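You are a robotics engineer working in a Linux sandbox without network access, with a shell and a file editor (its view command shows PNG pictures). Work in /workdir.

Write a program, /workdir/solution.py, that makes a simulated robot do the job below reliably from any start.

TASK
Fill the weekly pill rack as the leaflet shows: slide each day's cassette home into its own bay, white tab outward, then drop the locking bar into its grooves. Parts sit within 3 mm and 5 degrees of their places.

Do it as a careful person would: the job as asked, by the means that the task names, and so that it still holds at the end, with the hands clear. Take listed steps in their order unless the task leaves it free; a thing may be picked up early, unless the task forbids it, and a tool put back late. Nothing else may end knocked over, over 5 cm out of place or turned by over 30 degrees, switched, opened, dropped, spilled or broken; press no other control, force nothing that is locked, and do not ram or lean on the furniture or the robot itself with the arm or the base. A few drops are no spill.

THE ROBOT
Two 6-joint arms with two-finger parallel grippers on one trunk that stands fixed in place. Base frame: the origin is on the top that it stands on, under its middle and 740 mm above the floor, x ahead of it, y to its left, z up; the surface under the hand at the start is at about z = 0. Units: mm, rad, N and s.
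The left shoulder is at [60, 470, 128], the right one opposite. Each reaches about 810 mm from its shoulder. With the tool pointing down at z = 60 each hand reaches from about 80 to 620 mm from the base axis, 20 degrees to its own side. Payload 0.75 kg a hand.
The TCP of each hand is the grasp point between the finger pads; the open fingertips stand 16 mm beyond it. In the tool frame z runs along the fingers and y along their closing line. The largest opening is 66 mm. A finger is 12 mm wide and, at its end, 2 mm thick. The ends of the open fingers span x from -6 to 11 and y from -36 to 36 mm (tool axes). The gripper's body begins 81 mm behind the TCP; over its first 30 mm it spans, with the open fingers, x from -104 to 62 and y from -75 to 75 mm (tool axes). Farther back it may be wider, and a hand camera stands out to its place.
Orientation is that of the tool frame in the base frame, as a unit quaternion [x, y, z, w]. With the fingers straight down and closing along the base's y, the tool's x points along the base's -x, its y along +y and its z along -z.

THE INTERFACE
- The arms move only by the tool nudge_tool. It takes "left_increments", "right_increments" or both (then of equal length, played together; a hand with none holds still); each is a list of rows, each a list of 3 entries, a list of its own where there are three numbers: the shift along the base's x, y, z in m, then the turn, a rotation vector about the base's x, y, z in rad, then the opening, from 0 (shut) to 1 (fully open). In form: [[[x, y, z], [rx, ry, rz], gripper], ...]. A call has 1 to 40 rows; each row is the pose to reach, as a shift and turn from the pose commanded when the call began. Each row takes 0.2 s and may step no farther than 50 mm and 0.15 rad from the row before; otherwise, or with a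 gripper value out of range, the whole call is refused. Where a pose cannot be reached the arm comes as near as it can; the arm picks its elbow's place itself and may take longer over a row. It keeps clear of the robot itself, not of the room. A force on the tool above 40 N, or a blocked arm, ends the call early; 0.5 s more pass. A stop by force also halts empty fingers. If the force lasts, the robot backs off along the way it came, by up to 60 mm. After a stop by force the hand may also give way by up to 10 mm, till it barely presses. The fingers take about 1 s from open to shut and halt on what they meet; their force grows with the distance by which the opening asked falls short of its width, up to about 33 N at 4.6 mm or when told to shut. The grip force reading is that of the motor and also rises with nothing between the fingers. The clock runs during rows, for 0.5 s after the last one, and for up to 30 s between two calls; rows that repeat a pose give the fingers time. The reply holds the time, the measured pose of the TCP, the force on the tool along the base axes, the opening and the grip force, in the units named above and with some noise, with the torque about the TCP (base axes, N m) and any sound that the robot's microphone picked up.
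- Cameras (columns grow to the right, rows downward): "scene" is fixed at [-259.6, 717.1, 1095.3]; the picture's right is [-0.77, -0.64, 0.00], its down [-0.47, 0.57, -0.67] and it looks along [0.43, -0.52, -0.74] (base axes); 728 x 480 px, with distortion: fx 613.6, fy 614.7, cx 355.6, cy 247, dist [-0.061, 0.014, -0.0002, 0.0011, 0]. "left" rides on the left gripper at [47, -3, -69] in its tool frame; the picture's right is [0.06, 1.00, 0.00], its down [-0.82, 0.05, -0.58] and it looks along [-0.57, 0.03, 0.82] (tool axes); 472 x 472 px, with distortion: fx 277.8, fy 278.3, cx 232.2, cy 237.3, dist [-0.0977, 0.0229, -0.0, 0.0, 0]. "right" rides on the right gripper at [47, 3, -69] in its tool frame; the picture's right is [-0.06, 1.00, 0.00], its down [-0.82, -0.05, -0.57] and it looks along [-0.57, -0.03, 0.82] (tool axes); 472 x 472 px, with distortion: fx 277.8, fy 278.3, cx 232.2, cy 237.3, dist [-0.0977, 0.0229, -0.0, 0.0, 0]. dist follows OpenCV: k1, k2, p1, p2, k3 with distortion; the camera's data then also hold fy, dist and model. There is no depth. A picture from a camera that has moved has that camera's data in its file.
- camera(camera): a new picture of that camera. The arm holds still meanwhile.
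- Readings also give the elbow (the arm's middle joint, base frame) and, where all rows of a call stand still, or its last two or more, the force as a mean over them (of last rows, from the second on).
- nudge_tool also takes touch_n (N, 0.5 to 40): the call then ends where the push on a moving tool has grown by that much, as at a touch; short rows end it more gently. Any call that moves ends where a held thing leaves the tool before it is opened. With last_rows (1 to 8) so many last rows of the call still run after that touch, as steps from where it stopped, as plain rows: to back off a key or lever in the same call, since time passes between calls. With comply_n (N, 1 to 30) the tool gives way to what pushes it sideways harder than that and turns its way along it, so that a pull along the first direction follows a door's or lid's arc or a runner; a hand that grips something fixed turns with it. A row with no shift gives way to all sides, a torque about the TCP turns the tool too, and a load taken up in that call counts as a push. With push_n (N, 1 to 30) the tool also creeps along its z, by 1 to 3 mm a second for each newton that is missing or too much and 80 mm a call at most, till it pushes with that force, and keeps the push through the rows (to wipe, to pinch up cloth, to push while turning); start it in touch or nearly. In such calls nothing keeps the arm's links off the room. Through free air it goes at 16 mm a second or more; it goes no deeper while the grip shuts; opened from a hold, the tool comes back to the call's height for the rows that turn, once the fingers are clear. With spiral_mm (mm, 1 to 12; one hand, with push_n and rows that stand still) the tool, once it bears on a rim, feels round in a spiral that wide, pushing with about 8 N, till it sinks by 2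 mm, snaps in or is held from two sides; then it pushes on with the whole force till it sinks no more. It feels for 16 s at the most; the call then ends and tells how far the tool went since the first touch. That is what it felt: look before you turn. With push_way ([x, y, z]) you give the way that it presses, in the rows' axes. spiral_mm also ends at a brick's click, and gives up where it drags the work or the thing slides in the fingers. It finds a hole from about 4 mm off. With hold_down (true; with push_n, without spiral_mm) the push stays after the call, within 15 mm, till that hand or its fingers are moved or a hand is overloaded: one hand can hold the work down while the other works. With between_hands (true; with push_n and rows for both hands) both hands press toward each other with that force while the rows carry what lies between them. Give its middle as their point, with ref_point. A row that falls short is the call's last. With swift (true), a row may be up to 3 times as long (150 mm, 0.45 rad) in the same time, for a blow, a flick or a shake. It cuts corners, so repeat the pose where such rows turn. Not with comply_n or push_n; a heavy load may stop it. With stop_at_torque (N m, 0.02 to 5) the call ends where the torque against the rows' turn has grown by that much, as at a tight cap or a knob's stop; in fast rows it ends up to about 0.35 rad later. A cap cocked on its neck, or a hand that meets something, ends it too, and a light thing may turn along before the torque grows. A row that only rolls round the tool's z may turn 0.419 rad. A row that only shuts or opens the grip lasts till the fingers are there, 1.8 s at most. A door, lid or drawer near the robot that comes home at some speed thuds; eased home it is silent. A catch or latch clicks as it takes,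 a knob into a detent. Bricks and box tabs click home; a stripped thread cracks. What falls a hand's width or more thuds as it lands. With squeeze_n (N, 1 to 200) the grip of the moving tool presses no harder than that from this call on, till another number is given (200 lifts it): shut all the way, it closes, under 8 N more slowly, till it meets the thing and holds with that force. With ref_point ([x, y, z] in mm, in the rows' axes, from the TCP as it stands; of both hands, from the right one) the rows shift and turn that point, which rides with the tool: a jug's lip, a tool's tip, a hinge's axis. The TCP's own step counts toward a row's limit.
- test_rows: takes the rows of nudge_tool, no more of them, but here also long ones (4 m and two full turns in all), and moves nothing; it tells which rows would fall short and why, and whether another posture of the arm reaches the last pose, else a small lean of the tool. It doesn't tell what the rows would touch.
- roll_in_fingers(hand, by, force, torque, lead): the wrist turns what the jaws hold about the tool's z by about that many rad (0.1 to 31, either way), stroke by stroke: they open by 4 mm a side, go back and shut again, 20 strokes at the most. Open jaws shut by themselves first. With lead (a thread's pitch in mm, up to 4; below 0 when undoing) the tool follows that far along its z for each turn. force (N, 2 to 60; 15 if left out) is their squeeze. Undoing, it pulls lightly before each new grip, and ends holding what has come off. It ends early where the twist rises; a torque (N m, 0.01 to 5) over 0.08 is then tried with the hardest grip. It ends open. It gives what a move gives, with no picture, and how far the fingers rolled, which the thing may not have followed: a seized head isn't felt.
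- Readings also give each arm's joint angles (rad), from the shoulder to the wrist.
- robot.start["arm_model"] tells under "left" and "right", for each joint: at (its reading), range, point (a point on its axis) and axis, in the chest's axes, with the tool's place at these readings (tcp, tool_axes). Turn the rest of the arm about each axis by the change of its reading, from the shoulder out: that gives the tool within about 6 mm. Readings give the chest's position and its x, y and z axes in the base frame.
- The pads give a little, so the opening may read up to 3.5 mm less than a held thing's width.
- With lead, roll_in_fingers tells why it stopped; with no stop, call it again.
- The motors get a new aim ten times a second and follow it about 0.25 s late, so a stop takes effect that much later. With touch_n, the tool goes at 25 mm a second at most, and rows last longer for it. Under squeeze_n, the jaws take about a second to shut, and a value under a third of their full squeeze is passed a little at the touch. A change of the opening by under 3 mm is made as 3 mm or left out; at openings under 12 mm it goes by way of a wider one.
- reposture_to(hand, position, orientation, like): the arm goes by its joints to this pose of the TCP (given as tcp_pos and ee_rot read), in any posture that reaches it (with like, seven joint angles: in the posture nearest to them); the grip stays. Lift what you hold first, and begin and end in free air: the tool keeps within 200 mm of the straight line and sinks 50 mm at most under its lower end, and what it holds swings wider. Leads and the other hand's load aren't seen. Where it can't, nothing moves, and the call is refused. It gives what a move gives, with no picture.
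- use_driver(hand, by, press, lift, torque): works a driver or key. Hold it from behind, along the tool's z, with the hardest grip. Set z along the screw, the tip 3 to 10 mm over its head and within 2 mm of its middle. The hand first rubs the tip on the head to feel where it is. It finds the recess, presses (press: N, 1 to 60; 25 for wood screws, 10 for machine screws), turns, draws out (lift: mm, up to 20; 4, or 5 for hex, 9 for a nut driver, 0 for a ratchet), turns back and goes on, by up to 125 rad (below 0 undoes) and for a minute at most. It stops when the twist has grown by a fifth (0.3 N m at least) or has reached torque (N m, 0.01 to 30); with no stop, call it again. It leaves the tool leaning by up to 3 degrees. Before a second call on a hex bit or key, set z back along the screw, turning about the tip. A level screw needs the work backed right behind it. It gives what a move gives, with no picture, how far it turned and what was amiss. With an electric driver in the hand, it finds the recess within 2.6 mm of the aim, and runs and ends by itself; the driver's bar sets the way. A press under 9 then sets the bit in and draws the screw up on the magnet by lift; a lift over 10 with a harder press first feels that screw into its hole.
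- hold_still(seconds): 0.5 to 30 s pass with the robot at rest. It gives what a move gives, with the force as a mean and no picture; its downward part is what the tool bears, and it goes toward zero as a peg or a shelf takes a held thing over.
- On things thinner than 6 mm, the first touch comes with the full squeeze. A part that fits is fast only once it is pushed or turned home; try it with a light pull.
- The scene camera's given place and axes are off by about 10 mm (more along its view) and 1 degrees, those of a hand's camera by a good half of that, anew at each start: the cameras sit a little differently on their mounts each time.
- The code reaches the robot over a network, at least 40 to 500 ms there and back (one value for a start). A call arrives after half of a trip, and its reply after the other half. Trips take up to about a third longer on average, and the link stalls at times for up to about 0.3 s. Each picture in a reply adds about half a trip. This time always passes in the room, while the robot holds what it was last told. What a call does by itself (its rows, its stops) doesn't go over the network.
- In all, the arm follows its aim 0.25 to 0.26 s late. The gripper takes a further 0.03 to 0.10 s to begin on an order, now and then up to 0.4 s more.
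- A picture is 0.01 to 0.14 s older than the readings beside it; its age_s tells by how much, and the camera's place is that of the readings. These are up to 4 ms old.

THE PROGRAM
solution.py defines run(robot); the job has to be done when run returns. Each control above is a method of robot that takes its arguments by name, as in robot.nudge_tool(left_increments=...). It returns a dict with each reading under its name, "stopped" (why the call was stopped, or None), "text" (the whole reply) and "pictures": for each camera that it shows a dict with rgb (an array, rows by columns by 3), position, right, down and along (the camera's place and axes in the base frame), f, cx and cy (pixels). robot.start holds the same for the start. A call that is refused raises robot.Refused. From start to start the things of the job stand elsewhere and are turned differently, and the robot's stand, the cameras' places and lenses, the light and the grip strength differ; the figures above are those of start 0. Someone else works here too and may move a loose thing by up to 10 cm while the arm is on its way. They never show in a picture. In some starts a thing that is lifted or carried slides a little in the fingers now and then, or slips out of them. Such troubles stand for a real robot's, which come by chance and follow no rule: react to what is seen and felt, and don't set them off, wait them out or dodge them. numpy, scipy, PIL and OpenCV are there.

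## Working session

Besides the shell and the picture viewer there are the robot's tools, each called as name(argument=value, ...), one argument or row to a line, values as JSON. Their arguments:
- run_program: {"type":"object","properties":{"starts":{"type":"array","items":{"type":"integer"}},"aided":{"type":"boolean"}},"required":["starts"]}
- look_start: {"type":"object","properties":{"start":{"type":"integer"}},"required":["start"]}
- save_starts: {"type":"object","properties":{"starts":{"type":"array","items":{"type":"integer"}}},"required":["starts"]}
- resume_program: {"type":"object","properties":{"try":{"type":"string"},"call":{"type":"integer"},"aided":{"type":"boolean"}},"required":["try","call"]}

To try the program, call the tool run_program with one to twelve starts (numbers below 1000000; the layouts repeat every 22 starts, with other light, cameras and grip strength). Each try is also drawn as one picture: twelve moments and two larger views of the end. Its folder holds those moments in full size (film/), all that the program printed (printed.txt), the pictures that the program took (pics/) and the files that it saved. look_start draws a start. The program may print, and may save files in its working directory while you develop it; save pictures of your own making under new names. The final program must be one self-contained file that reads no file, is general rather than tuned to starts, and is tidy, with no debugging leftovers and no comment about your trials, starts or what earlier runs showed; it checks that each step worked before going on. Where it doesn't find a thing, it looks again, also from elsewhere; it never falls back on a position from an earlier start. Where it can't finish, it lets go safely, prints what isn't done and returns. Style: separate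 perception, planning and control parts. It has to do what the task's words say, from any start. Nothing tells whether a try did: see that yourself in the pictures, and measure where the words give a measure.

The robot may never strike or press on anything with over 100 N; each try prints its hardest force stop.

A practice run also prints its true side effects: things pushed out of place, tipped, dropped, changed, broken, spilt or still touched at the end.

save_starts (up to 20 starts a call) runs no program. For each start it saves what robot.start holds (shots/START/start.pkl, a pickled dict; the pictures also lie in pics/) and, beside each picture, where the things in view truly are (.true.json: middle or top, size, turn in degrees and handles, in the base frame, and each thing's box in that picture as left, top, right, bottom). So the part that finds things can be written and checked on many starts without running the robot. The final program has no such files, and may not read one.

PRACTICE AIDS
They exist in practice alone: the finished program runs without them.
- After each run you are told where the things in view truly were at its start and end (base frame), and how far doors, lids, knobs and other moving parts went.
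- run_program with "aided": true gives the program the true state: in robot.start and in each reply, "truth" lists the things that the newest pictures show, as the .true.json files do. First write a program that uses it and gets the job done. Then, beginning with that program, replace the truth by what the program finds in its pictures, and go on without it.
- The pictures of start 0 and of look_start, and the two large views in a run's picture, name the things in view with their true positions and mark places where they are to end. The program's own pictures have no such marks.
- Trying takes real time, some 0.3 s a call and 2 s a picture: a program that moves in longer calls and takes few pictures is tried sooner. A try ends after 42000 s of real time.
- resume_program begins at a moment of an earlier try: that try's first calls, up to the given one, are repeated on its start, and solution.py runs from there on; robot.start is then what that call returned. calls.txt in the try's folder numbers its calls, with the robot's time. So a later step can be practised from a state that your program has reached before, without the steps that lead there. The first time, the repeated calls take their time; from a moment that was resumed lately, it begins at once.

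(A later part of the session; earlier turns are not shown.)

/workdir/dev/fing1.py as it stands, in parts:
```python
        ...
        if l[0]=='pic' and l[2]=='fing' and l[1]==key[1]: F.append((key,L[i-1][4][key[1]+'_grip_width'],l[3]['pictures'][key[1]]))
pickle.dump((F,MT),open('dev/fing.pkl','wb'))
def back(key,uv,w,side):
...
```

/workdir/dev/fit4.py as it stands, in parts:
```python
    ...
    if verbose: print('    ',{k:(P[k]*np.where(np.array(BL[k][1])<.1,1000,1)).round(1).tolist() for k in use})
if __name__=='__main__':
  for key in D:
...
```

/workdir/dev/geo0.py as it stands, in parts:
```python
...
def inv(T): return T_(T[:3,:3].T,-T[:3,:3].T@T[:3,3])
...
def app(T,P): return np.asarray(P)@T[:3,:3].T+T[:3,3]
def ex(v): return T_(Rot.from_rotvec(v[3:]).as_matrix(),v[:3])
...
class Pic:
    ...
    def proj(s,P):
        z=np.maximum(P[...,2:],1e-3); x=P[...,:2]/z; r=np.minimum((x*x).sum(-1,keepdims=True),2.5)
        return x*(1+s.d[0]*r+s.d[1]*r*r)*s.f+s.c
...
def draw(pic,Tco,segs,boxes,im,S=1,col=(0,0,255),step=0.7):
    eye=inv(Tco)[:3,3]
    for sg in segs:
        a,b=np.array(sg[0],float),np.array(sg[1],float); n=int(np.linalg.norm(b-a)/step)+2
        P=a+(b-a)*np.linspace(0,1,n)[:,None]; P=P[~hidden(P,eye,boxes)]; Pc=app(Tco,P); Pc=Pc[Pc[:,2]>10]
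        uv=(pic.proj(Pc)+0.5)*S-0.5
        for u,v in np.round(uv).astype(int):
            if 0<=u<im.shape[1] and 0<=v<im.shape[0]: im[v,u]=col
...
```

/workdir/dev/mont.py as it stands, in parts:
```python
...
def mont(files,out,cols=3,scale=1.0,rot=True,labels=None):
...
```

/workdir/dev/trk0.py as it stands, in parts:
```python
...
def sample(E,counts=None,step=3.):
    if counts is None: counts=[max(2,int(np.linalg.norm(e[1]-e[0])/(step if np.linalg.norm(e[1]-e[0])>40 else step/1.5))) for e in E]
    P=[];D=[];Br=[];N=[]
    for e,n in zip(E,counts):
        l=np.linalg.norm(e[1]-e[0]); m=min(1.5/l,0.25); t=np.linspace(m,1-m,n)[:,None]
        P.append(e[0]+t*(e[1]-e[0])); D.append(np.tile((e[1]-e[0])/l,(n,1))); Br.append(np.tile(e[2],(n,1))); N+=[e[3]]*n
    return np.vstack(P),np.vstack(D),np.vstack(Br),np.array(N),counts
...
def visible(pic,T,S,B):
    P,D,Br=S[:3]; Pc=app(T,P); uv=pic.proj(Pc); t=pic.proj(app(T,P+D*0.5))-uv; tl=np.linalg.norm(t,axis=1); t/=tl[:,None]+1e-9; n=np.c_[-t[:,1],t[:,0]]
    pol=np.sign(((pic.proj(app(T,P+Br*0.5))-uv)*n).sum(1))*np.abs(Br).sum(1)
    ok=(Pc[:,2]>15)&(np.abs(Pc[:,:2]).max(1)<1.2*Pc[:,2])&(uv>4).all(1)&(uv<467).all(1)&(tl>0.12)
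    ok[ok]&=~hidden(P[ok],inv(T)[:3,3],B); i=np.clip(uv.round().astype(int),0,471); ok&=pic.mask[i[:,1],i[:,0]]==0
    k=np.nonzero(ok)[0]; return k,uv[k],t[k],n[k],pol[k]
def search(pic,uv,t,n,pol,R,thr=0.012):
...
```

```bash
cd /workdir; cat > dev/fing2.py <<'EOF'
import sys; sys.path.insert(0,'dev')
from trk0 import *; from mont import mont
np.set_printoptions(suppress=True,linewidth=220)
F,MT=pickle.load(open('dev/fing.pkl','rb')); keys=list(MT)
pics=[]
for k,w,p in F:
    pic=Pic(p); pic.lg=pic.g/np.percentile(pic.g,75); pic.mask=np.zeros((472,472),np.uint8); pics.append(pic)
V0=np.array([[-14,2,-50],[-1.5,0,15.5],[8.2,0.2,16],[20,14,-20.]])
def wire(V,w):
    E=[]
    for s in(-1,1):
        P=(V+[0,w/2,0])*[1,s,1]
        E+=[(P[0],P[1],-s*Y,'a'),(P[1],P[2],-s*Y,'b'),(P[2],P[3],X+Z,'c')]
    return E
cnt=[30,6,20]*2; x=np.r_[V0.ravel(),np.zeros(36)]
sig=np.r_[[3,3,.01,3,1,1,3,1,.3,5,5,.01],np.concatenate([[.7,.7,.7,.002,.002,.004] if k[1]=='right' else [2,2,2,.004,.004,.005] for k in keys])]; x0=x.copy()
def Tc(x,k): i=12+6*keys.index(k); return inv(MT[k][0]@ex(MT[k][1])@ex(x[i:i+6]))
for R in (12,10,8,6,4,3,2,2):
    M=[]
    for (k,w,_),pic in zip(F,pics):
        if w<20: continue
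        S=sample(wire(x[:12].reshape(4,3),w),cnt); i,uv,t,n,pol=visible(pic,Tc(x,k),S,[]); ok,off,st=search(pic,uv,t,n,pol,R,0.05)
        M.append((k,w,pic,i[ok],(uv+off[:,None]*n)[ok],n[ok]))
    f=lambda x:np.concatenate([((pic.proj(app(Tc(x,k),sample(wire(x[:12].reshape(4,3),w),cnt)[0][i]))-tg)*n).sum(1) for k,w,pic,i,tg,n in M])
    r=f(x); J=np.stack([(f(x+np.eye(len(x))[i]*sig[i]*.01)-r)/.01 for i in range(len(x))],1); wt=.3/(1+(r/max(.5,R/4))**2)
    x=x-sig*np.linalg.solve(J.T@(J*wt[:,None])+np.eye(len(x)),J.T@(wt*r)+(x-x0)/sig)
print(np.median(abs(r)),x[:12].reshape(4,3).round(2)); print(x[12:].reshape(6,6).round(3))
ims=[]
for j in (0,3,10,28,31,38):
    k,w,_=F[j]; im=(255*(pics[j].rgb[...,::-1]/255.)**0.6).astype(np.uint8); draw(pics[j],Tc(x,k),wire(x[:12].reshape(4,3),w),[],im,step=.5); ims.append(im)
mont(ims,'v/a.png',3,1)
EOF
python dev/fing2.py
```

```text
0.10225134347444795 [[-24.6    6.49 -50.  ]
 [ -1.    -0.11  14.9 ]
 [  8.92   0.27  15.95]
 [ 15.8   17.14 -20.  ]]
[[-0.034 -0.238 -0.217 -0.     0.001  0.001]
 [-0.047 -0.113 -0.038 -0.    -0.001  0.001]
 [-0.274 -0.464  0.079 -0.001  0.003 -0.001]
 [-0.059 -0.301 -0.071  0.    -0.001 -0.001]
 [-0.014 -0.048 -0.172  0.001  0.001  0.002]
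 [-0.06  -0.141  0.045 -0.    -0.002  0.004]]
```

View /workdir/v/a.png

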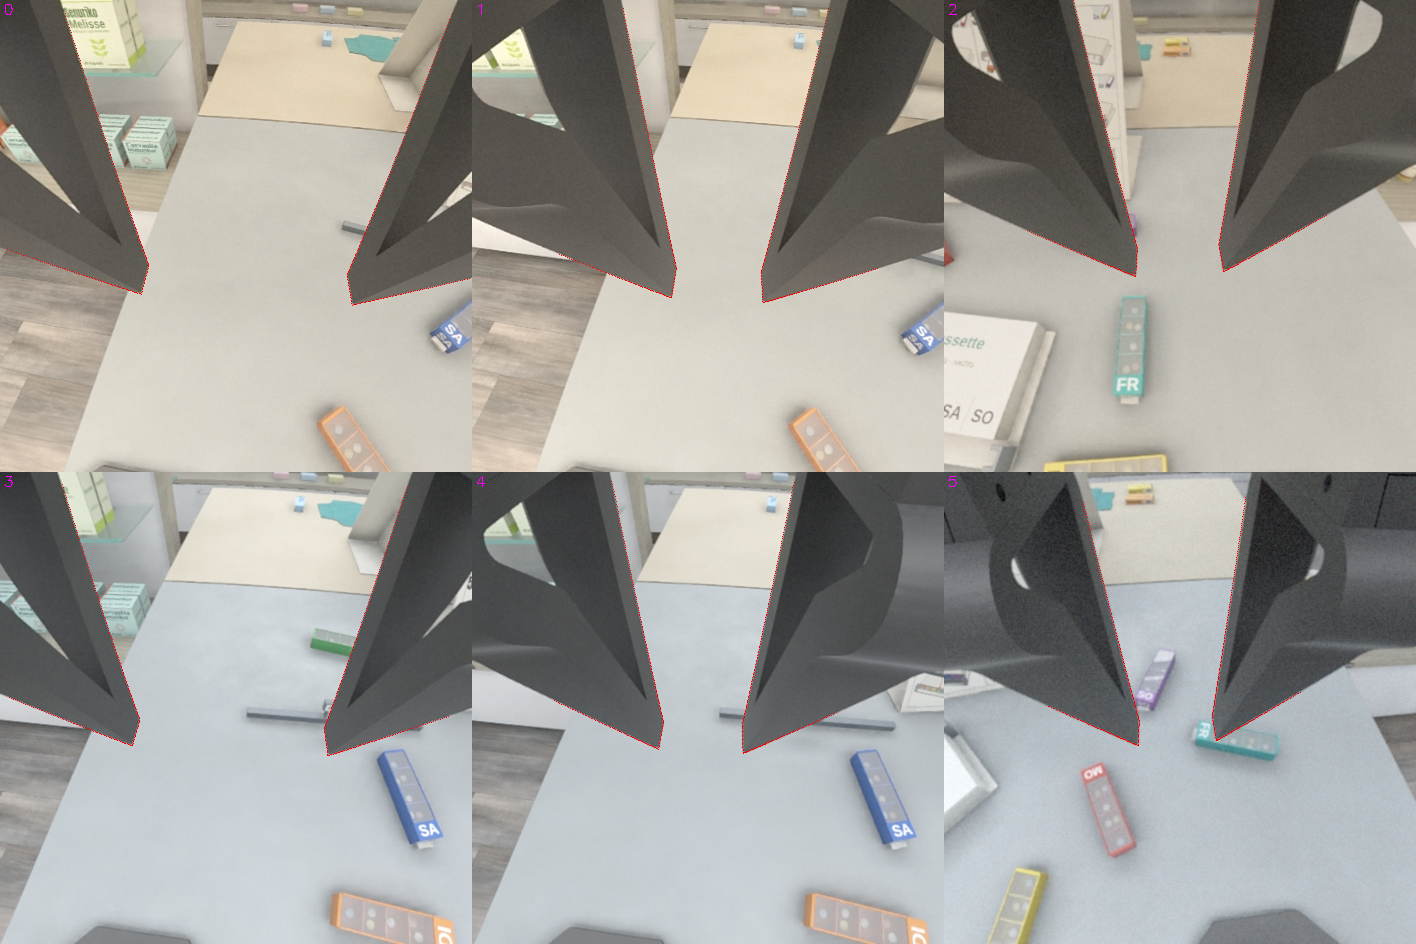

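```bash
cd /workdir
python - <<'EOF'
import cv2,numpy as np
P='runs/003_start1/pics/'
def crop(n,x0,y0,x1,y1,s):
    im=cv2.imread(P+n+'.png')[::-1,::-1]
    return cv2.resize(im[y0:y1,x0:x1],None,fx=s,fy=s,interpolation=cv2.INTER_CUBIC)
a=crop('041_right',130,240,280,370,3); b=crop('044_right',220,250,370,380,3); c=crop('010_right',280,320,430,450,3)
d=crop('050_left',160,190,310,320,3); e=crop('052_left',130,200,280,330,3); f=crop('055_left',322,70,472,200,3)
cv2.imwrite('v/a.png',np.vstack([np.hstack([a,b,c]),np.hstack([d,e,f])]))
EOF
```

```text
(no output)
```

View /workdir/v/a.png

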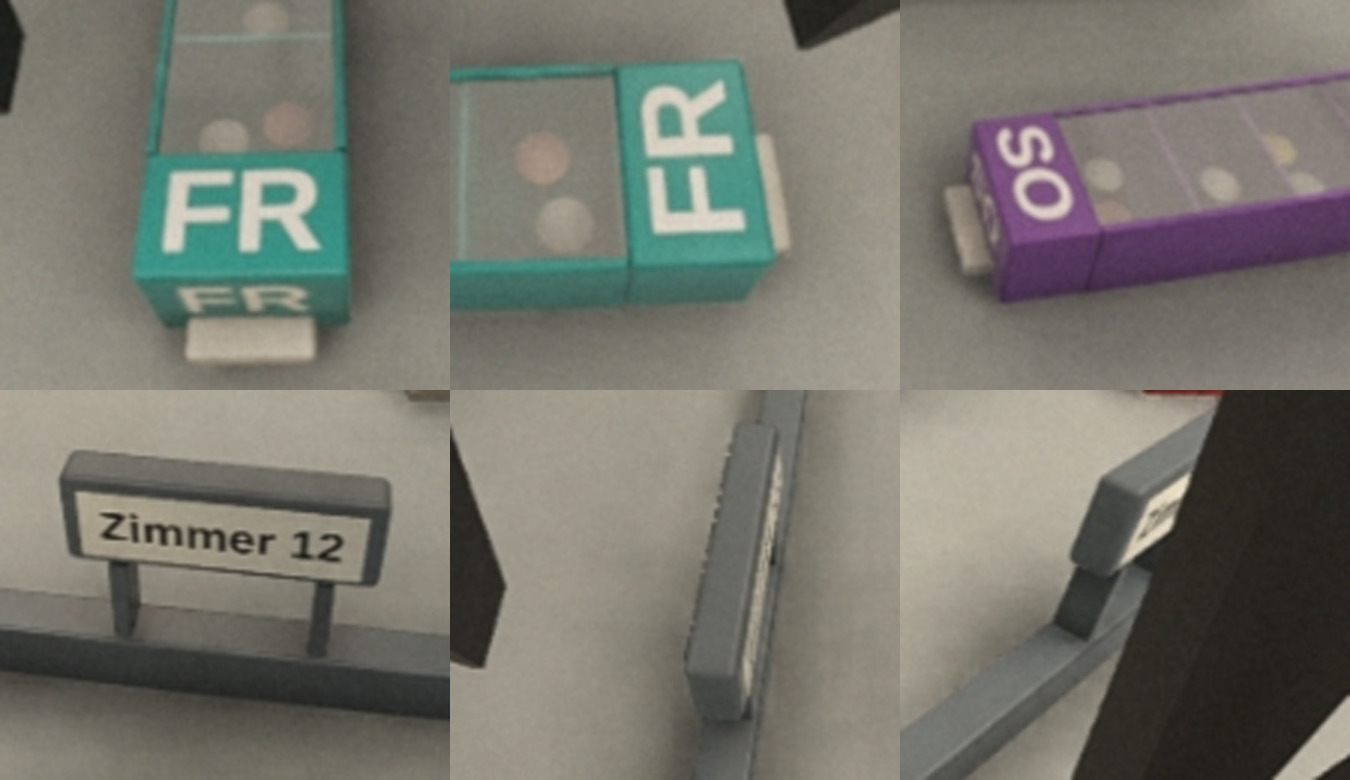

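```bash
cd /workdir; mkdir -p src; python - <<'EOF'
import pickle,numpy as np,cv2,zlib,base64,textwrap
g,tex=pickle.load(open('dev/tex.pkl','rb'))
y=-43+(np.arange(440)+.5)*.25; x=-114+(np.arange(912)+.5)*.25
sep=np.abs((x+16)%32-16)>14.6
sep=np.abs(((x-16)+16)%32-16)<1.4
b=np.zeros(tex.shape,bool)
days=(y<-16)[:,None]&~sep[None]; title=(y>28)[:,None]&np.ones(912,bool)
print(np.percentile(tex[days],99),np.percentile(tex[title],99.5))
b|=days&(tex>0.49); b|=title&(tex>0.37)
for k in range(6):
    c=(k-2.5)*32; m=abs(x-c)<1.5; pr=tex[(y>-35)&(y<-16)][:,m].mean(0); print((pr@x[m]/pr.sum()-c).round(2),(pr.sum()*.25).round(2),end=' | ')
pr=tex[:,abs(x-16)<.5].mean(1); print(y[(pr>0.12)&(y<0)][[0,-1]])
sm=(y>8)&(y<22); print('small',tex[sm].mean(1).round(2)[::3], x[tex[sm].max(0)>0.2][[0,-1]])
b|=sm[:,None]&(tex>0.30)
z=zlib.compress(np.packbits(b.T).tobytes(),9); z2=zlib.compress(np.packbits(b).tobytes(),9); print(len(z),len(z2))
s=base64.b64encode(z).decode()
open('dev/print.txt','w').write('\n'.join('    "%s"'%l for l in textwrap.wrap(s,92)))
print(tex[b&sm[:,None]].mean(), (tex[sm].sum()/ (b[sm].sum())), tex[y>28].sum()/b[y>28].sum(), tex[days].sum()/b[days].sum())
EOF
wc dev/print.txt
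cat > src/00_head.py <<'EOF'
"""Fill the weekly pill rack: seven cassettes into their bays, then the locking bar.

Parts, in this order: geometry, robot model, object models, perception, map,
planning, control, task.  Units are mm and rad.  Poses are 4 x 4 matrices; small
motions are 6-vectors (shift, rotation vector).
"""
import base64
import itertools
import zlib
from dataclasses import dataclass

import cv2
import numpy as np
from scipy.spatial.transform import Rotation

HANDS = ("right", "left")
DAYS = ("Monday", "Tuesday", "Wednesday", "Thursday", "Friday", "Saturday", "Sunday")
RACK, BAR, LEAFLET = "rack", "locking bar", "leaflet"


class Trouble(Exception):
    """A step did not work out."""


# ======================================================================================
# Geometry
# ======================================================================================

X, Y, Z = np.eye(3)
PLANAR = [0, 1, 5]  # the parts of a small motion that keep a thing flat on the table


def pose(rotation=np.eye(3), position=(0, 0, 0)):
    matrix = np.eye(4)
    matrix[:3, :3], matrix[:3, 3] = rotation, position
    return matrix


def shift(x=0.0, y=0.0, z=0.0):
    return pose(position=(x, y, z))


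def turn(axis, angle):
    """Pose turned about coordinate axis 0, 1 or 2."""
    matrix = np.eye(4)
    i, j = (axis + 1) % 3, (axis + 2) % 3
    matrix[i, i] = matrix[j, j] = np.cos(angle)
    matrix[j, i], matrix[i, j] = np.sin(angle), -np.sin(angle)
    return matrix


def flat_pose(x, y, yaw):
    return shift(x, y) @ turn(2, yaw)


def yaw_of(matrix):
    """Yaw of a thing, taken from its y axis, which stays level when a cassette rolls over."""
    return np.arctan2(-matrix[0, 1], matrix[1, 1])


def inverse(matrix):
    return pose(matrix[:3, :3].T, -matrix[:3, :3].T @ matrix[:3, 3])


def apply(matrix, points):
    return np.asarray(points) @ matrix[:3, :3].T + matrix[:3, 3]


def from_motion(motion):
    return pose(Rotation.from_rotvec(motion[3:]).as_matrix(), motion[:3])


def to_motion(matrix):
    return np.r_[matrix[:3, 3], Rotation.from_matrix(matrix[:3, :3]).as_rotvec()]


def adjoint(matrix):
    """Carries small motions from a pose's own frame into its parent's."""
    rotation = matrix[:3, :3]
    lever = np.cross(matrix[:3, 3], rotation.T).T
    return np.block([[rotation, lever], [np.zeros((3, 3)), rotation]])


def blend(start, end, part):
    swing = Rotation.from_matrix(end[:3, :3] @ start[:3, :3].T).as_rotvec()
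    return pose(Rotation.from_rotvec(part * swing).as_matrix() @ start[:3, :3],
                start[:3, 3] + part * (end[:3, 3] - start[:3, 3]))


def spread(mm, rad):
    """Covariance of a pose that is uncertain alike in all directions."""
    return np.diag([mm] * 3 + [rad] * 3) ** 2


def box(xs, ys, zs):
    """Lower and upper corner of a box."""
    return np.sort(np.array([xs, ys, zs], float).T, axis=0)


def grown(boxes, margin):
    return np.asarray(boxes) + margin * np.array([[-1.0], [1.0]])


def box_distance(points, corners):
    """Signed distance of points from a box."""
    gap = np.maximum(corners[0] - points, points - corners[1])
    return np.linalg.norm(np.maximum(gap, 0), axis=-1) + np.minimum(gap.max(-1), 0)


def box_points(corners, step):
    """A grid of points on the faces of a box."""
    axes = [np.linspace(a, b, int(np.ceil((b - a) / step)) + 1) for a, b in corners.T]
    points = np.stack(np.meshgrid(*axes), -1).reshape(-1, 3)
    return points[box_distance(points, corners) > -1e-6]


def behind_boxes(points, eye, boxes):
    """Which points are hidden from the eye by one of the boxes."""
    way = eye - points
    way[np.abs(way) < 1e-9] = 1e-9
    hidden = np.zeros(len(points), bool)
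    for low, high in boxes:
        a, b = (low - points) / way, (high - points) / way
        enter, leave = np.minimum(a, b).max(1), np.maximum(a, b).min(1)
        hidden |= (leave > np.maximum(enter, 0)) & (enter < 1)
    return hidden


EOF
cat > src/10_robot.py <<'EOF'
# ======================================================================================
# Robot model
# ======================================================================================

FULL_OPENING = 66.0
FINGERTIP = np.array([4.0, 0.0, 16.0])  # middle of the fingers' ends, in the tool frame
# One finger's outline as its camera sees it, with y counted from the finger's pad.
FINGER_OUTLINE = np.array([[-24.6, 6.49, -50.0], [-1.0, -0.11, 14.9], [8.92, 0.27, 15.95],
                           [15.8, 17.14, -20.0]])
FINGER_ROOT = np.array([[27.5, 0.0, -43.0], [27.5, 40.0, -43.0]])
FINGERS_DOWN = pose(np.diag([-1.0, 1.0, -1.0]))


def tool_pose(position, heading, pitch=0.0):
    """Fingers down, camera looking along the heading; a positive pitch points them ahead."""
    return shift(*position) @ turn(2, heading) @ turn(1, -pitch) @ FINGERS_DOWN


def six_joints(values):
    """The readings list seven joints, of which the third is fixed."""
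    return np.delete(np.array(values, float), 2, axis=0)


class Kinematics:
    """An arm as built: waist, shoulder, elbow and a wrist whose three axes meet."""

    def __init__(self, start, hand):
        model = start["arm_model"][hand]
        points, axes, angles = (six_joints(model[key]) for key in ("point", "axis", "at"))
        self.limits = six_joints(model["range"])
        self.shoulder = points[1] + start["chest position"]
        self.sign = np.sign(axes[0, 2])
        upper = points[2] - points[1]
        self.upper = np.linalg.norm(upper)
        self.fore = np.linalg.norm(points[4] - points[2])
        self.hand = np.linalg.norm(model["tcp"] - points[4])
        self.kink = np.arctan2(upper @ np.cross(axes[1], Z), upper[2]) - angles[1]

    def chain(self, q):
        """The tool's pose, and each joint's point and axis."""
        frame = shift(*self.shoulder) @ turn(2, self.sign * q[0])
        elbow = apply(frame @ turn(1, q[1] + self.kink), self.upper * Z)
        forearm = pose(frame[:3, :3], elbow) @ turn(1, q[1] + q[2] - np.pi / 2)
        wrist = forearm @ shift(self.fore) @ turn(0, self.sign * q[3])
        hand = wrist @ turn(1, q[4]) @ turn(0, self.sign * q[5])
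        points = [self.shoulder, self.shoulder, elbow] + [wrist[:3, 3]] * 3
        axes = [self.sign * Z, frame[:3, 1], frame[:3, 1], self.sign * forearm[:3, 0],
                wrist[:3, 1], self.sign * hand[:3, 0]]
        return hand @ shift(self.hand) @ turn(1, np.pi / 2), np.array(points), np.array(axes)

    def forward(self, q):
        return self.chain(q)[0]

    def backward(self, tool):
        """Joint angles, elbow up, for a tool pose; None if the arm is too short."""
        wrist = tool[:3, 3] - self.hand * tool[:3, 2] - self.shoulder
        reach, a, b = np.linalg.norm(wrist), self.upper, self.fore
        if not abs(a - b) < reach < a + b:
            return None
        bearing = np.arctan2(wrist[1], wrist[0])
        lean = np.arccos(wrist[2] / reach) - np.arccos((a * a + reach**2 - b * b) / (2 * a * reach))
        bend = np.arccos((reach**2 - a * a - b * b) / (2 * a * b))
        forearm = turn(2, bearing) @ turn(1, lean + bend - np.pi / 2)
        m = forearm.T @ tool @ turn(1, -np.pi / 2)
        return np.array([self.sign * bearing, lean - self.kink, bend + self.kink,
                         self.sign * np.arctan2(m[1, 0], -m[2, 0]),
                         np.arccos(np.clip(m[0, 0], -1, 1)),
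                         self.sign * np.arctan2(m[0, 1], m[0, 2])])


class ArmModel:
    """Where the tool and its camera truly are at given joint readings.

    The 18 errors are the joints' zero offsets, the base's pose and the camera's mount.
    """

    ERROR_SIZES = np.array([0.02, 0.015, 0.015, 0.035, 0.04, 0.035]
                           + [3.0] * 3 + [0.007] * 3 + [4.0] * 3 + [0.009] * 3)

    def __init__(self, start, hand):
        self.built = Kinematics(start, hand)
        tool = self.built.forward(six_joints(start[f"{hand}_joint angles"]))
        self.given_mount = inverse(tool) @ given_camera_pose(start["pictures"][hand])
        self.foot = shift(*self.built.shoulder[:2])
        self.set_errors(np.zeros(18))

    def set_errors(self, errors):
        self.errors = errors
        self.base = self.foot @ from_motion(errors[6:12]) @ inverse(self.foot)
        self.mount = self.given_mount @ from_motion(errors[12:])

    def tool(self, joints):
        return self.base @ self.built.forward(joints + self.errors[:6])

    def camera(self, joints):
        return self.tool(joints) @ self.mount

    def joints(self, tool):
        angles = self.built.backward(inverse(self.base) @ tool)
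        return None if angles is None else angles - self.errors[:6]

    def camera_sensitivity(self, joints):
        """The camera's pose, and how it moves in its own frame with each error."""
        tool, points, axes = self.built.chain(joints + self.errors[:6])
        into_camera = adjoint(inverse(tool @ self.mount))
        by_joint = into_camera @ np.c_[np.cross(points, axes), axes].T
        return (self.base @ tool @ self.mount,
                np.c_[by_joint, into_camera @ adjoint(self.foot), np.eye(6)])


def given_camera_pose(picture):
    axes = np.c_[picture["right"], picture["down"], picture["along"]]
    return pose(Rotation.from_matrix(axes).as_matrix(), picture["position"])


EOF
cat > src/20_models.in <<'EOF'
# ======================================================================================
# Object models
#
# Every thing has its origin on the table under its middle.  In the rack, y runs into
# the bays and x from Monday to Sunday; in a cassette, y runs from the tab to the nose.
# ======================================================================================

BAY_PITCH, RACK_TOP, FLOOR, CEILING = 32.0, 32.0, 4.8, 29.4
APRON_EDGE, MOUTH, RACK_BACK = -66.0, -42.1, 65.8
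RACK_HALF, COVER_HALF = 124.5, 113.1
POST_INSIDE, POST_FRONT, POST_BACK, POST_TOP, POST_WALL = 114.0, -64.0, -46.0, 31.5, 3.0
GROOVE = (POST_FRONT + POST_BACK) / 2

CASSETTE_HALF, CASSETTE_TOP, RIM = 14.0, 22.0, 1.5
TAB_END, TAIL, LABEL_END, NOSE = -55.0, -49.0, -29.0, 55.0
HOME = 8.0  # a cassette's origin along the bay when it is pushed home
HUES = dict(zip(DAYS, np.radians([2, 24, 50, 122, 176, 220, 283])))

BAR_HALF, ROD = 121.0, 10.0
SIGN_HALF, SIGN_THICK, SIGN_LOW, SIGN_TOP, SIGN_LEG = 22.0, 8.0, 24.0, 44.0, 15.0

# The print on the rack's cover, one bit for each 0.25 mm, column by column.
PRINT_CORNER, PRINT_STEP, PRINT_SHAPE = np.array([-114.0, -43.0]), 0.25, (912, 440)
PRINT_BITS = (
@PRINT@)


def bay_x(day):
    return (DAYS.index(day) - 3) * BAY_PITCH


def cover_print():
    """How dark the ink is on the rack's cover, from 0 to 1, rows along y."""
    bits = np.unpackbits(np.frombuffer(zlib.decompress(base64.b64decode(PRINT_BITS)), np.uint8))
    ink = bits.reshape(PRINT_SHAPE).T.astype(np.float32)
    x, y = (PRINT_CORNER[k] + (np.arange(PRINT_SHAPE[k]) + 0.5) * PRINT_STEP for k in (0, 1))
    ink[y > 0] *= 0.8
    lines = (np.abs(x % BAY_PITCH - BAY_PITCH / 2) < 0.25) & (np.abs(x) < 100)
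    ink[np.ix_((y > -40) & (y < -12), lines)] = 0.5
    return cv2.GaussianBlur(ink, (0, 0), 0.8)


class Shape:
    """A thing's solid boxes, and sample points on the edges that show in pictures."""

    def __init__(self, ink=None):
        self.ink = ink
        self.boxes = np.zeros((0, 2, 3))
        self.points, self.along, self.rising = np.zeros((3, 0, 3))
        self.faces = np.zeros((0, 2, 3))

    def add_box(self, corners):
        self.boxes = np.r_[self.boxes, [corners]]

    def add_edge(self, start, end, rising, faces=np.zeros((2, 3)), step=3.0):
        """`rising` points to the side with the higher picture value (zero if unknown).

        An edge with two face normals counts only while it lies on the silhouette.
        """
        start, end = np.array(start, float), np.array(end, float)
        length = np.linalg.norm(end - start)
        count = max(2, int(length / (step if length > 40 else step / 2)))
        inset = min(1.5 / length, 0.25)
        parts = np.linspace(inset, 1 - inset, count)[:, None]
        self.points = np.r_[self.points, start + parts * (end - start)]
        self.along = np.r_[self.along, [(end - start) / length] * count]
        self.rising = np.r_[self.rising, [rising] * count]
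        self.faces = np.r_[self.faces, [faces] * count]

    def add_silhouette(self, corners, outward):
        """A box with its outline; `outward` is +1 if it is darker than what is around it."""
        self.add_box(corners)
        for axis, sides in itertools.product(range(3), itertools.product((0, 1), repeat=2)):
            ends, faces = corners.copy(), np.zeros((2, 3))
            for k, (other, side) in enumerate(zip(((axis + 1) % 3, (axis + 2) % 3), sides)):
                ends[:, other], faces[k, other] = corners[side, other], 2 * side - 1
            self.add_edge(*ends, outward * faces.sum(0), faces)

    def add_frame(self, corners, outward):
        """A flat rectangle on a face, given as a box without thickness."""
        flat = [k for k in range(3) if corners[1, k] > corners[0, k]]
        for axis, side in itertools.product(flat, (0, 1)):
            ends = corners.copy()
            ends[:, axis] = corners[side, axis]
            self.add_edge(*ends, outward * (2 * side - 1) * np.eye(3)[axis])


def rack_shape():
    shape = Shape(cover_print())
    w, c = RACK_HALF, COVER_HALF
    shape.add_box(box((-w, w), (APRON_EDGE, RACK_BACK), (0, FLOOR)))
    shape.add_box(box((-c, c), (MOUTH, RACK_BACK), (CEILING, RACK_TOP)))
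    shape.add_box(box((-c, c), (RACK_BACK - 2, RACK_BACK), (FLOOR, RACK_TOP)))
    shape.add_edge((-c, RACK_BACK, RACK_TOP), (c, RACK_BACK, RACK_TOP), -Y)
    shape.add_edge((-c, MOUTH, CEILING), (c, MOUTH, CEILING), Z)
    shape.add_edge((-w, APRON_EDGE + 0.3, FLOOR), (w, APRON_EDGE + 0.3, FLOOR), Y + Z)
    for x in (np.arange(8) - 3.5) * BAY_PITCH:
        shape.add_box(box((x - 1, x + 1), (MOUTH, RACK_BACK), (FLOOR, CEILING)))
        for s in (-1, 1):
            if abs(x + s) < c - 1:
                shape.add_edge((x + s, MOUTH, FLOOR + 6), (x + s, MOUTH, CEILING - 1), -s * X)
    for s in (-1, 1):
        shape.add_edge((s * c, MOUTH, RACK_TOP), (s * c, RACK_BACK, RACK_TOP), -s * X)
        shape.add_edge((s * w, POST_BACK, FLOOR), (s * w, RACK_BACK, FLOOR), -s * X)
        add_post(shape, s)
    return shape


def add_post(shape, s):
    """The grey post on side s with its groove for the bar."""
    inner, outer, end = s * POST_INSIDE, s * RACK_HALF, s * (RACK_HALF - POST_WALL)
    front, back = POST_FRONT + POST_WALL, POST_BACK - POST_WALL
    height = (FLOOR, POST_TOP)
    shape.add_box(box((inner, outer), (POST_FRONT, front), height))
    shape.add_box(box((inner, outer), (back, POST_BACK), height))
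    shape.add_box(box((end, outer), (POST_FRONT, POST_BACK), height))
    for x, y, rising in ((inner, POST_FRONT, -s * X), (outer, POST_FRONT, s * X),
                         (inner, POST_BACK, -s * X)):
        shape.add_edge((x, y, FLOOR), (x, y, POST_TOP), rising)
    shape.add_edge((inner, POST_FRONT, FLOOR), (outer, POST_FRONT, FLOOR), -Y)
    shape.add_edge((inner, POST_BACK, POST_TOP), (outer, POST_BACK, POST_TOP), Y)
    shape.add_edge((outer, POST_FRONT, POST_TOP), (outer, POST_BACK, POST_TOP), s * X)


def cassette_shape():
    """Its edges are those of the coloured body, seen in the day's colour."""
    shape = Shape()
    h = CASSETTE_HALF
    shape.add_silhouette(box((-h, h), (TAIL, NOSE), (0, CASSETTE_TOP)), -1)
    shape.add_frame(box((RIM - h, h - RIM), (LABEL_END, NOSE - RIM), [CASSETTE_TOP] * 2), 1)
    shape.add_box(box((-9, 9), (TAB_END, TAIL), (4, 8)))
    return shape


def bar_shape():
    shape = Shape()
    half = SIGN_THICK / 2
    shape.add_silhouette(box((-BAR_HALF, BAR_HALF), (-ROD / 2, ROD / 2), (0, ROD)), 1)
    shape.add_silhouette(box((-SIGN_HALF, SIGN_HALF), (-half, half), (SIGN_LOW, SIGN_TOP)), 1)
    for s in (-1, 1):
        shape.add_silhouette(box((s * SIGN_LEG - 1.5, s * SIGN_LEG + 1.5), (-3, 3),
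                                 (ROD, SIGN_LOW)), 1)
        shape.add_frame(box((2 - SIGN_HALF, SIGN_HALF - 2), [s * half] * 2,
                            (SIGN_LOW + 2, SIGN_TOP - 2)), -1)
    return shape


def finger_outline(opening, side):
    return (FINGER_OUTLINE + (0, opening / 2, 0)) * (1, side, 1)


def finger_shape(opening):
    shape = Shape()
    for side in (-1, 1):
        root, far, near, flank = finger_outline(opening, side)
        shape.add_edge(root, far, -side * Y, step=2.0)
        shape.add_edge(far, near, -side * Y, step=2.0)
        shape.add_edge(near, flank, X + Z, step=2.0)
    return shape


SHAPES = {RACK: rack_shape(), BAR: bar_shape(), **dict.fromkeys(DAYS, cassette_shape())}


EOF
cat > src/30_fit.py <<'EOF'
# ======================================================================================
# Perception: fitting a shape to a picture of a hand camera
# ======================================================================================


def sample(image, pixels):
    pixels = pixels.astype(np.float32)
    return cv2.remap(image, pixels[..., 0], pixels[..., 1], cv2.INTER_LINEAR,
                     borderMode=cv2.BORDER_REPLICATE)


def square(size):
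    return np.ones((size, size), np.uint8)


class Lens:
    def __init__(self, picture):
        self.size = np.array(picture["rgb"].shape[1::-1])
        self.focal = np.array([picture["f"], picture.get("fy", picture["f"])])
        self.centre = np.array([picture["cx"], picture["cy"]])
        self.k1, self.k2 = picture.get("dist", (0.0, 0.0))[:2]
        self.rays, self.fine_rays = self._ray_grid(1), self._ray_grid(2)
        self.widest = (self.rays[..., :2] ** 2).sum(-1).max()

    def _stretch(self, radius2):
        return 1 + self.k1 * radius2 + self.k2 * radius2**2

    def _ray_grid(self, fineness):
        axes = [(np.arange(n * fineness) + 0.5) / fineness - 0.5 for n in self.size]
        seen = (np.stack(np.meshgrid(*axes), -1) - self.centre) / self.focal
        ray = seen
        for _ in range(10):
            ray = seen / self._stretch((ray**2).sum(-1, keepdims=True))
        return np.dstack([ray, np.ones(ray.shape[:2])]).astype(np.float32)

    def project(self, points):
        """Pixels of points in the camera's frame; those behind it land far outside."""
        ray = points[..., :2] / np.maximum(points[..., 2:], 1e-3)
        radius2 = np.minimum((ray**2).sum(-1, keepdims=True), self.widest)
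        return np.clip(ray * self._stretch(radius2) * self.focal + self.centre, -1e4, 1e4)

    def inside(self, pixels, border=3):
        return ((pixels > border) & (pixels < self.size - 1 - border)).all(-1)

    def sensitivity(self, points, directions):
        """How far points move along picture directions with a small motion of their thing."""
        pixels = self.project(points)
        by_shift = np.stack([((self.project(points + 0.01 * axis) - pixels) * directions).sum(1)
                             for axis in (X, Y, Z)], 1) / 0.01
        return np.c_[by_shift, np.cross(points, by_shift)]


class View:
    """A picture of a hand camera, with the joint readings that go with it."""

    def __init__(self, hand, lens, model, picture, opening):
        self.hand, self.lens, self.model, self.opening = hand, lens, model, opening
        self.joints = model.built.backward(given_camera_pose(picture) @ inverse(model.given_mount))
        self.rgb = cv2.GaussianBlur(picture["rgb"].astype(np.float32), (0, 0), 0.7)
        self.grey = self.rgb.mean(2)
        self.blind = self.finger_mask()
        open_rgb = self.rgb[self.blind == 0]
        self.level = np.median(open_rgb.mean(1))
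        self.white = np.median(open_rgb / (open_rgb.mean(1, keepdims=True) + 1), axis=0)
        reddish = cv2.GaussianBlur(self.rgb @ np.float32([0.6, 0.3, 0.1]), (0, 0), 0.4)
        paper = cv2.morphologyEx(reddish, cv2.MORPH_CLOSE, square(17))
        self.ink = 1 - reddish / np.maximum(paper, 20)

    @property
    def camera(self):
        return self.model.camera(self.joints)

    def finger_mask(self):
        """1 where the fingers hide the view."""
        to_camera = inverse(self.model.mount)

        def beyond(a, b, inner):
            normal = np.cross(apply(to_camera, a), apply(to_camera, b))
            normal *= np.sign(normal @ apply(to_camera, inner))
            return self.lens.rays @ normal.astype(np.float32) > 0

        mask = False
        for side in (-1, 1):
            root, far, near, flank = finger_outline(self.opening, side)
            inner = (root + far + near + flank) / 4
            wedge = beyond(far, near, inner) & beyond(near, flank, inner)
            mask |= beyond(root, far, inner) & (wedge | beyond(*FINGER_ROOT, root))
        return cv2.dilate(mask.astype(np.uint8), square(7))

    def colour(self, hue):
        """How strongly each pixel leans toward a hue; zero for white, grey and black."""
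        weights = np.cos(hue - np.radians([0, 120, 240])) / self.white
        return self.rgb @ weights.astype(np.float32)

    def channel(self, name):
        return self.colour(HUES[name]) if name in DAYS else self.grey

    def shows(self, pixels):
        return self.lens.inside(pixels) & (sample(self.blind, pixels[None])[0] == 0)


@dataclass
class Fit:
    """A thing's pose in the camera's frame, and how well the picture bears it out."""

    pose: np.ndarray
    information: np.ndarray
    seen: float = 0.0  # part of its edges that are in view
    matched: float = 0.0  # part of those that were found
    likeness: float = 0.0  # of its print, if it has one


def covered(points, covers):
    """Which points in the camera's frame lie behind other things, given as (pose, boxes)."""
    hidden = np.zeros(len(points), bool)
    for where, boxes in covers:
        back = inverse(where)
        hidden |= behind_boxes(apply(back, points), back[:3, 3], boxes)
    return hidden


def edges_in_view(view, shape, where, covers=()):
    """Points, pixels, picture normals and expected signs of the visible edge samples."""
    eye = inverse(where)[:3, 3]
    facing = np.einsum("nkc,nc->nk", shape.faces, eye - shape.points)
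    chosen = (facing.prod(1) <= 0) & ~behind_boxes(shape.points, eye, grown(shape.boxes, -0.15))
    points = apply(where, shape.points[chosen])
    pixels = view.lens.project(points)
    along, rising = (view.lens.project(points + 0.5 * way[chosen] @ where[:3, :3].T) - pixels
                     for way in (shape.along, shape.rising))
    length = np.linalg.norm(along, axis=1)
    normals = np.c_[-along[:, 1], along[:, 0]] / (length[:, None] + 1e-9)
    signs = np.sign((rising * normals).sum(1))
    ok = view.shows(pixels) & (length > 0.08) & ~covered(points, covers)
    return points[ok], pixels[ok], normals[ok], signs[ok], ok.mean()


def edge_offsets(view, image, pixels, normals, signs, reach):
    """Distance along each normal to the likeliest edge; NaN where there is none."""
    steps = np.arange(-reach - 1, reach + 1.01, 0.5)
    line = pixels[:, None] + steps[:, None] * normals[:, None]
    aside = normals[:, None, ::-1] * (-1.2, 1.2)
    profile = sum(sample(image, line + k * aside) for k in (-1, 0, 1)) / 3
    slope = (profile[:, 2:] - profile[:, :-2]) * signs[:, None] / view.level
    before, here, after = slope[:, :-2], slope[:, 1:-1], slope[:, 2:]
    peak = (here >= before) & (here > after) & (here > 0.015)
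    peak &= sample(view.blind, line[:, 2:-2]) == 0
    merit = peak * np.sqrt(np.clip(here, 0, 0.15)) * np.exp(-1.4 * (steps[2:-2] / reach) ** 2)
    best = np.arange(len(pixels)), merit.argmax(1)
    curve = np.minimum(before[best] - 2 * here[best] + after[best], -1e-9)
    offsets = steps[2:-2][best[1]] + 0.25 * (before[best] - after[best]) / curve
    return np.where(merit[best] > 0, offsets, np.nan)


def meet_plane(rays, camera, height):
    """Where rays of a camera meet a level plane: x, y and the length along each ray."""
    ways = rays @ camera[:3, :3].T.astype(np.float32)
    length = np.float32(height - camera[2, 3]) / np.minimum(ways[..., 2], -1e-3)
    return (ways[..., 0] * length + np.float32(camera[0, 3]),
            ways[..., 1] * length + np.float32(camera[1, 3]), length)


def print_residuals(view, ink, where, blur, covers):
    """Compare the cover's print with the picture: sensitivities, residuals and likeness."""
    lens, camera = view.lens, inverse(where)
    x, y, length = meet_plane(lens.rays, camera, RACK_TOP)
    on_cover = (np.abs(x) < COVER_HALF - 0.5) & (y > MOUTH + 0.5) & (y < RACK_BACK - 1)
    on_cover = cv2.erode((on_cover & (view.blind == 0)).astype(np.uint8), square(5))
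    left, top, width, height = cv2.boundingRect(on_cover)
    if min(width, height) < 10:
        return None
    part = np.s_[top:top + height, left:left + width]
    fine = lens.fine_rays[2 * top:2 * (top + height), 2 * left:2 * (left + width)]
    spots = (np.dstack(meet_plane(fine, camera, RACK_TOP)[:2]) - PRINT_CORNER) / PRINT_STEP - 0.5
    drawn = cv2.resize(sample(ink, spots), (width, height), interpolation=cv2.INTER_AREA)
    drawn = cv2.GaussianBlur(drawn, (0, 0), np.hypot(1.1, blur))
    usable = on_cover[part].astype(np.float32)
    seen = view.ink[part] * usable
    if blur:
        seen = cv2.GaussianBlur(seen, (0, 0), blur)
    slope = np.dstack([cv2.Sobel(drawn, -1, 1, 0), cv2.Sobel(drawn, -1, 0, 1)]) / 8
    chosen = (usable > 0) & ((np.linalg.norm(slope, axis=2) > 0.012 / (1 + blur)) | (drawn > 0.1))
    points = (lens.rays[part][chosen] * length[part][chosen, None]).astype(float)
    free = ~covered(points, covers)
    if free.sum() < 100:
        return None
    drawn, seen = (v[chosen][free] - v[chosen][free].mean() for v in (drawn, seen))
    likeness = drawn @ seen / (np.linalg.norm(drawn) * np.linalg.norm(seen) + 1e-9)
    gain = max(likeness, 0.5) * seen.std() / drawn.std() + 1e-6
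    return lens.sensitivity(points[free], slope[chosen][free]), seen / gain - drawn, likeness


def fit_shape(view, shape, image, guess, uncertainty, reach=6, covers=()):
    """Refine a pose in the camera's frame from coarse to fine, starting `reach` pixels off."""
    fit = Fit(guess, np.zeros((6, 6)))
    prior = np.linalg.inv(uncertainty)
    for radius in [r for r in (28, 20, 14, 10, 8, 6, 4, 3) if r <= reach] + [2, 2, 2]:
        points, pixels, normals, signs, fit.seen = edges_in_view(view, shape, fit.pose, covers)
        if len(points) < 8:
            return Fit(guess, np.zeros((6, 6)))
        offsets = edge_offsets(view, image, pixels, normals, signs, radius)
        found = ~np.isnan(offsets)
        fit.matched = np.mean(np.abs(offsets[found]) < 1.2) * found.mean() if found.any() else 0.0
        terms = [(view.lens.sensitivity(points[found], normals[found]), -offsets[found],
                  1.0, max(0.4, radius / 5))]
        blur = (radius - 2) / 2
        printed = shape.ink is not None and print_residuals(view, shape.ink, fit.pose, blur, covers)
        fit.likeness = printed[2] if printed else 0.0
        if printed:
            terms.append((printed[0], printed[1], 12 * (1 + blur) ** 2, 0.15))
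        step, drift = np.zeros(6), to_motion(fit.pose @ inverse(guess))
        for _ in range(3):
            fit.information, pull = np.zeros((6, 6)), prior @ drift
            for slopes, misses, weight, scale in terms:
                weights = weight / (1 + ((misses + slopes @ step) / scale) ** 2)
                fit.information += slopes.T @ (slopes * weights[:, None])
                pull += slopes.T @ (weights * misses)
            step = -np.linalg.solve(fit.information + prior, pull)
        fit.pose = from_motion(step) @ fit.pose
    return fit


def fit_thing(view, name, guess, uncertainty, reach=6, covers=()):
    return fit_shape(view, SHAPES[name], view.channel(name), guess, uncertainty, reach, covers)


def fit_fingers(view):
    """The tool's pose in its camera's frame, from the outline of the fingers."""
    view.blind[:] = 0
    shape, guess = finger_shape(view.opening), inverse(view.model.mount)
    starts = [shift(x, y) @ guess for x, y in itertools.product((-4, 0, 4), repeat=2)]
    fits = [fit_shape(view, shape, view.grey, start, spread(4, 0.009), 20) for start in starts]
    return max(fits, key=lambda fit: fit.matched)


EOF
cat > dev/build.py <<'EOF'
import glob,sys
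def source(upto='99',extra=()):
    s=''
    for f in sorted(glob.glob('/workdir/src/[0-9]*')):
        if f.split('/')[-1][:2]<=upto: s+=open(f).read()
    s=s.replace('@PRINT@',open('/workdir/dev/print.txt').read())
    for e in extra: s+='\n'+open(e).read()
    return s.rstrip('\n')+'\n'
if __name__=='__main__':
    upto=sys.argv[1] if len(sys.argv)>1 else '99'
    open('/workdir/solution.py','w').write(source(upto,sys.argv[2:]))
    open('/workdir/dev/sol.py','w').write(source(upto))
EOF
python dev/build.py; cd dev; python -c "import sol"
```

```text
1.0189261 0.7497966
-0.07 0.2 | 0.01 0.16 | 0.08 0.18 | 0.16 0.19 | 0.22 0.18 | 0.26 0.17 | [-39.625 -12.625]
small [0.   0.   0.   0.   0.   0.01 0.02 0.11 0.09 0.1  0.1  0.11 0.1  0.01
 0.01 0.   0.   0.   0.  ] [-64.375  64.375]
3474 3108
0.38119772 0.7401101195395138 0.7473252191634159 0.9783022034712799
  50   51 4988 dev/print.txt
```

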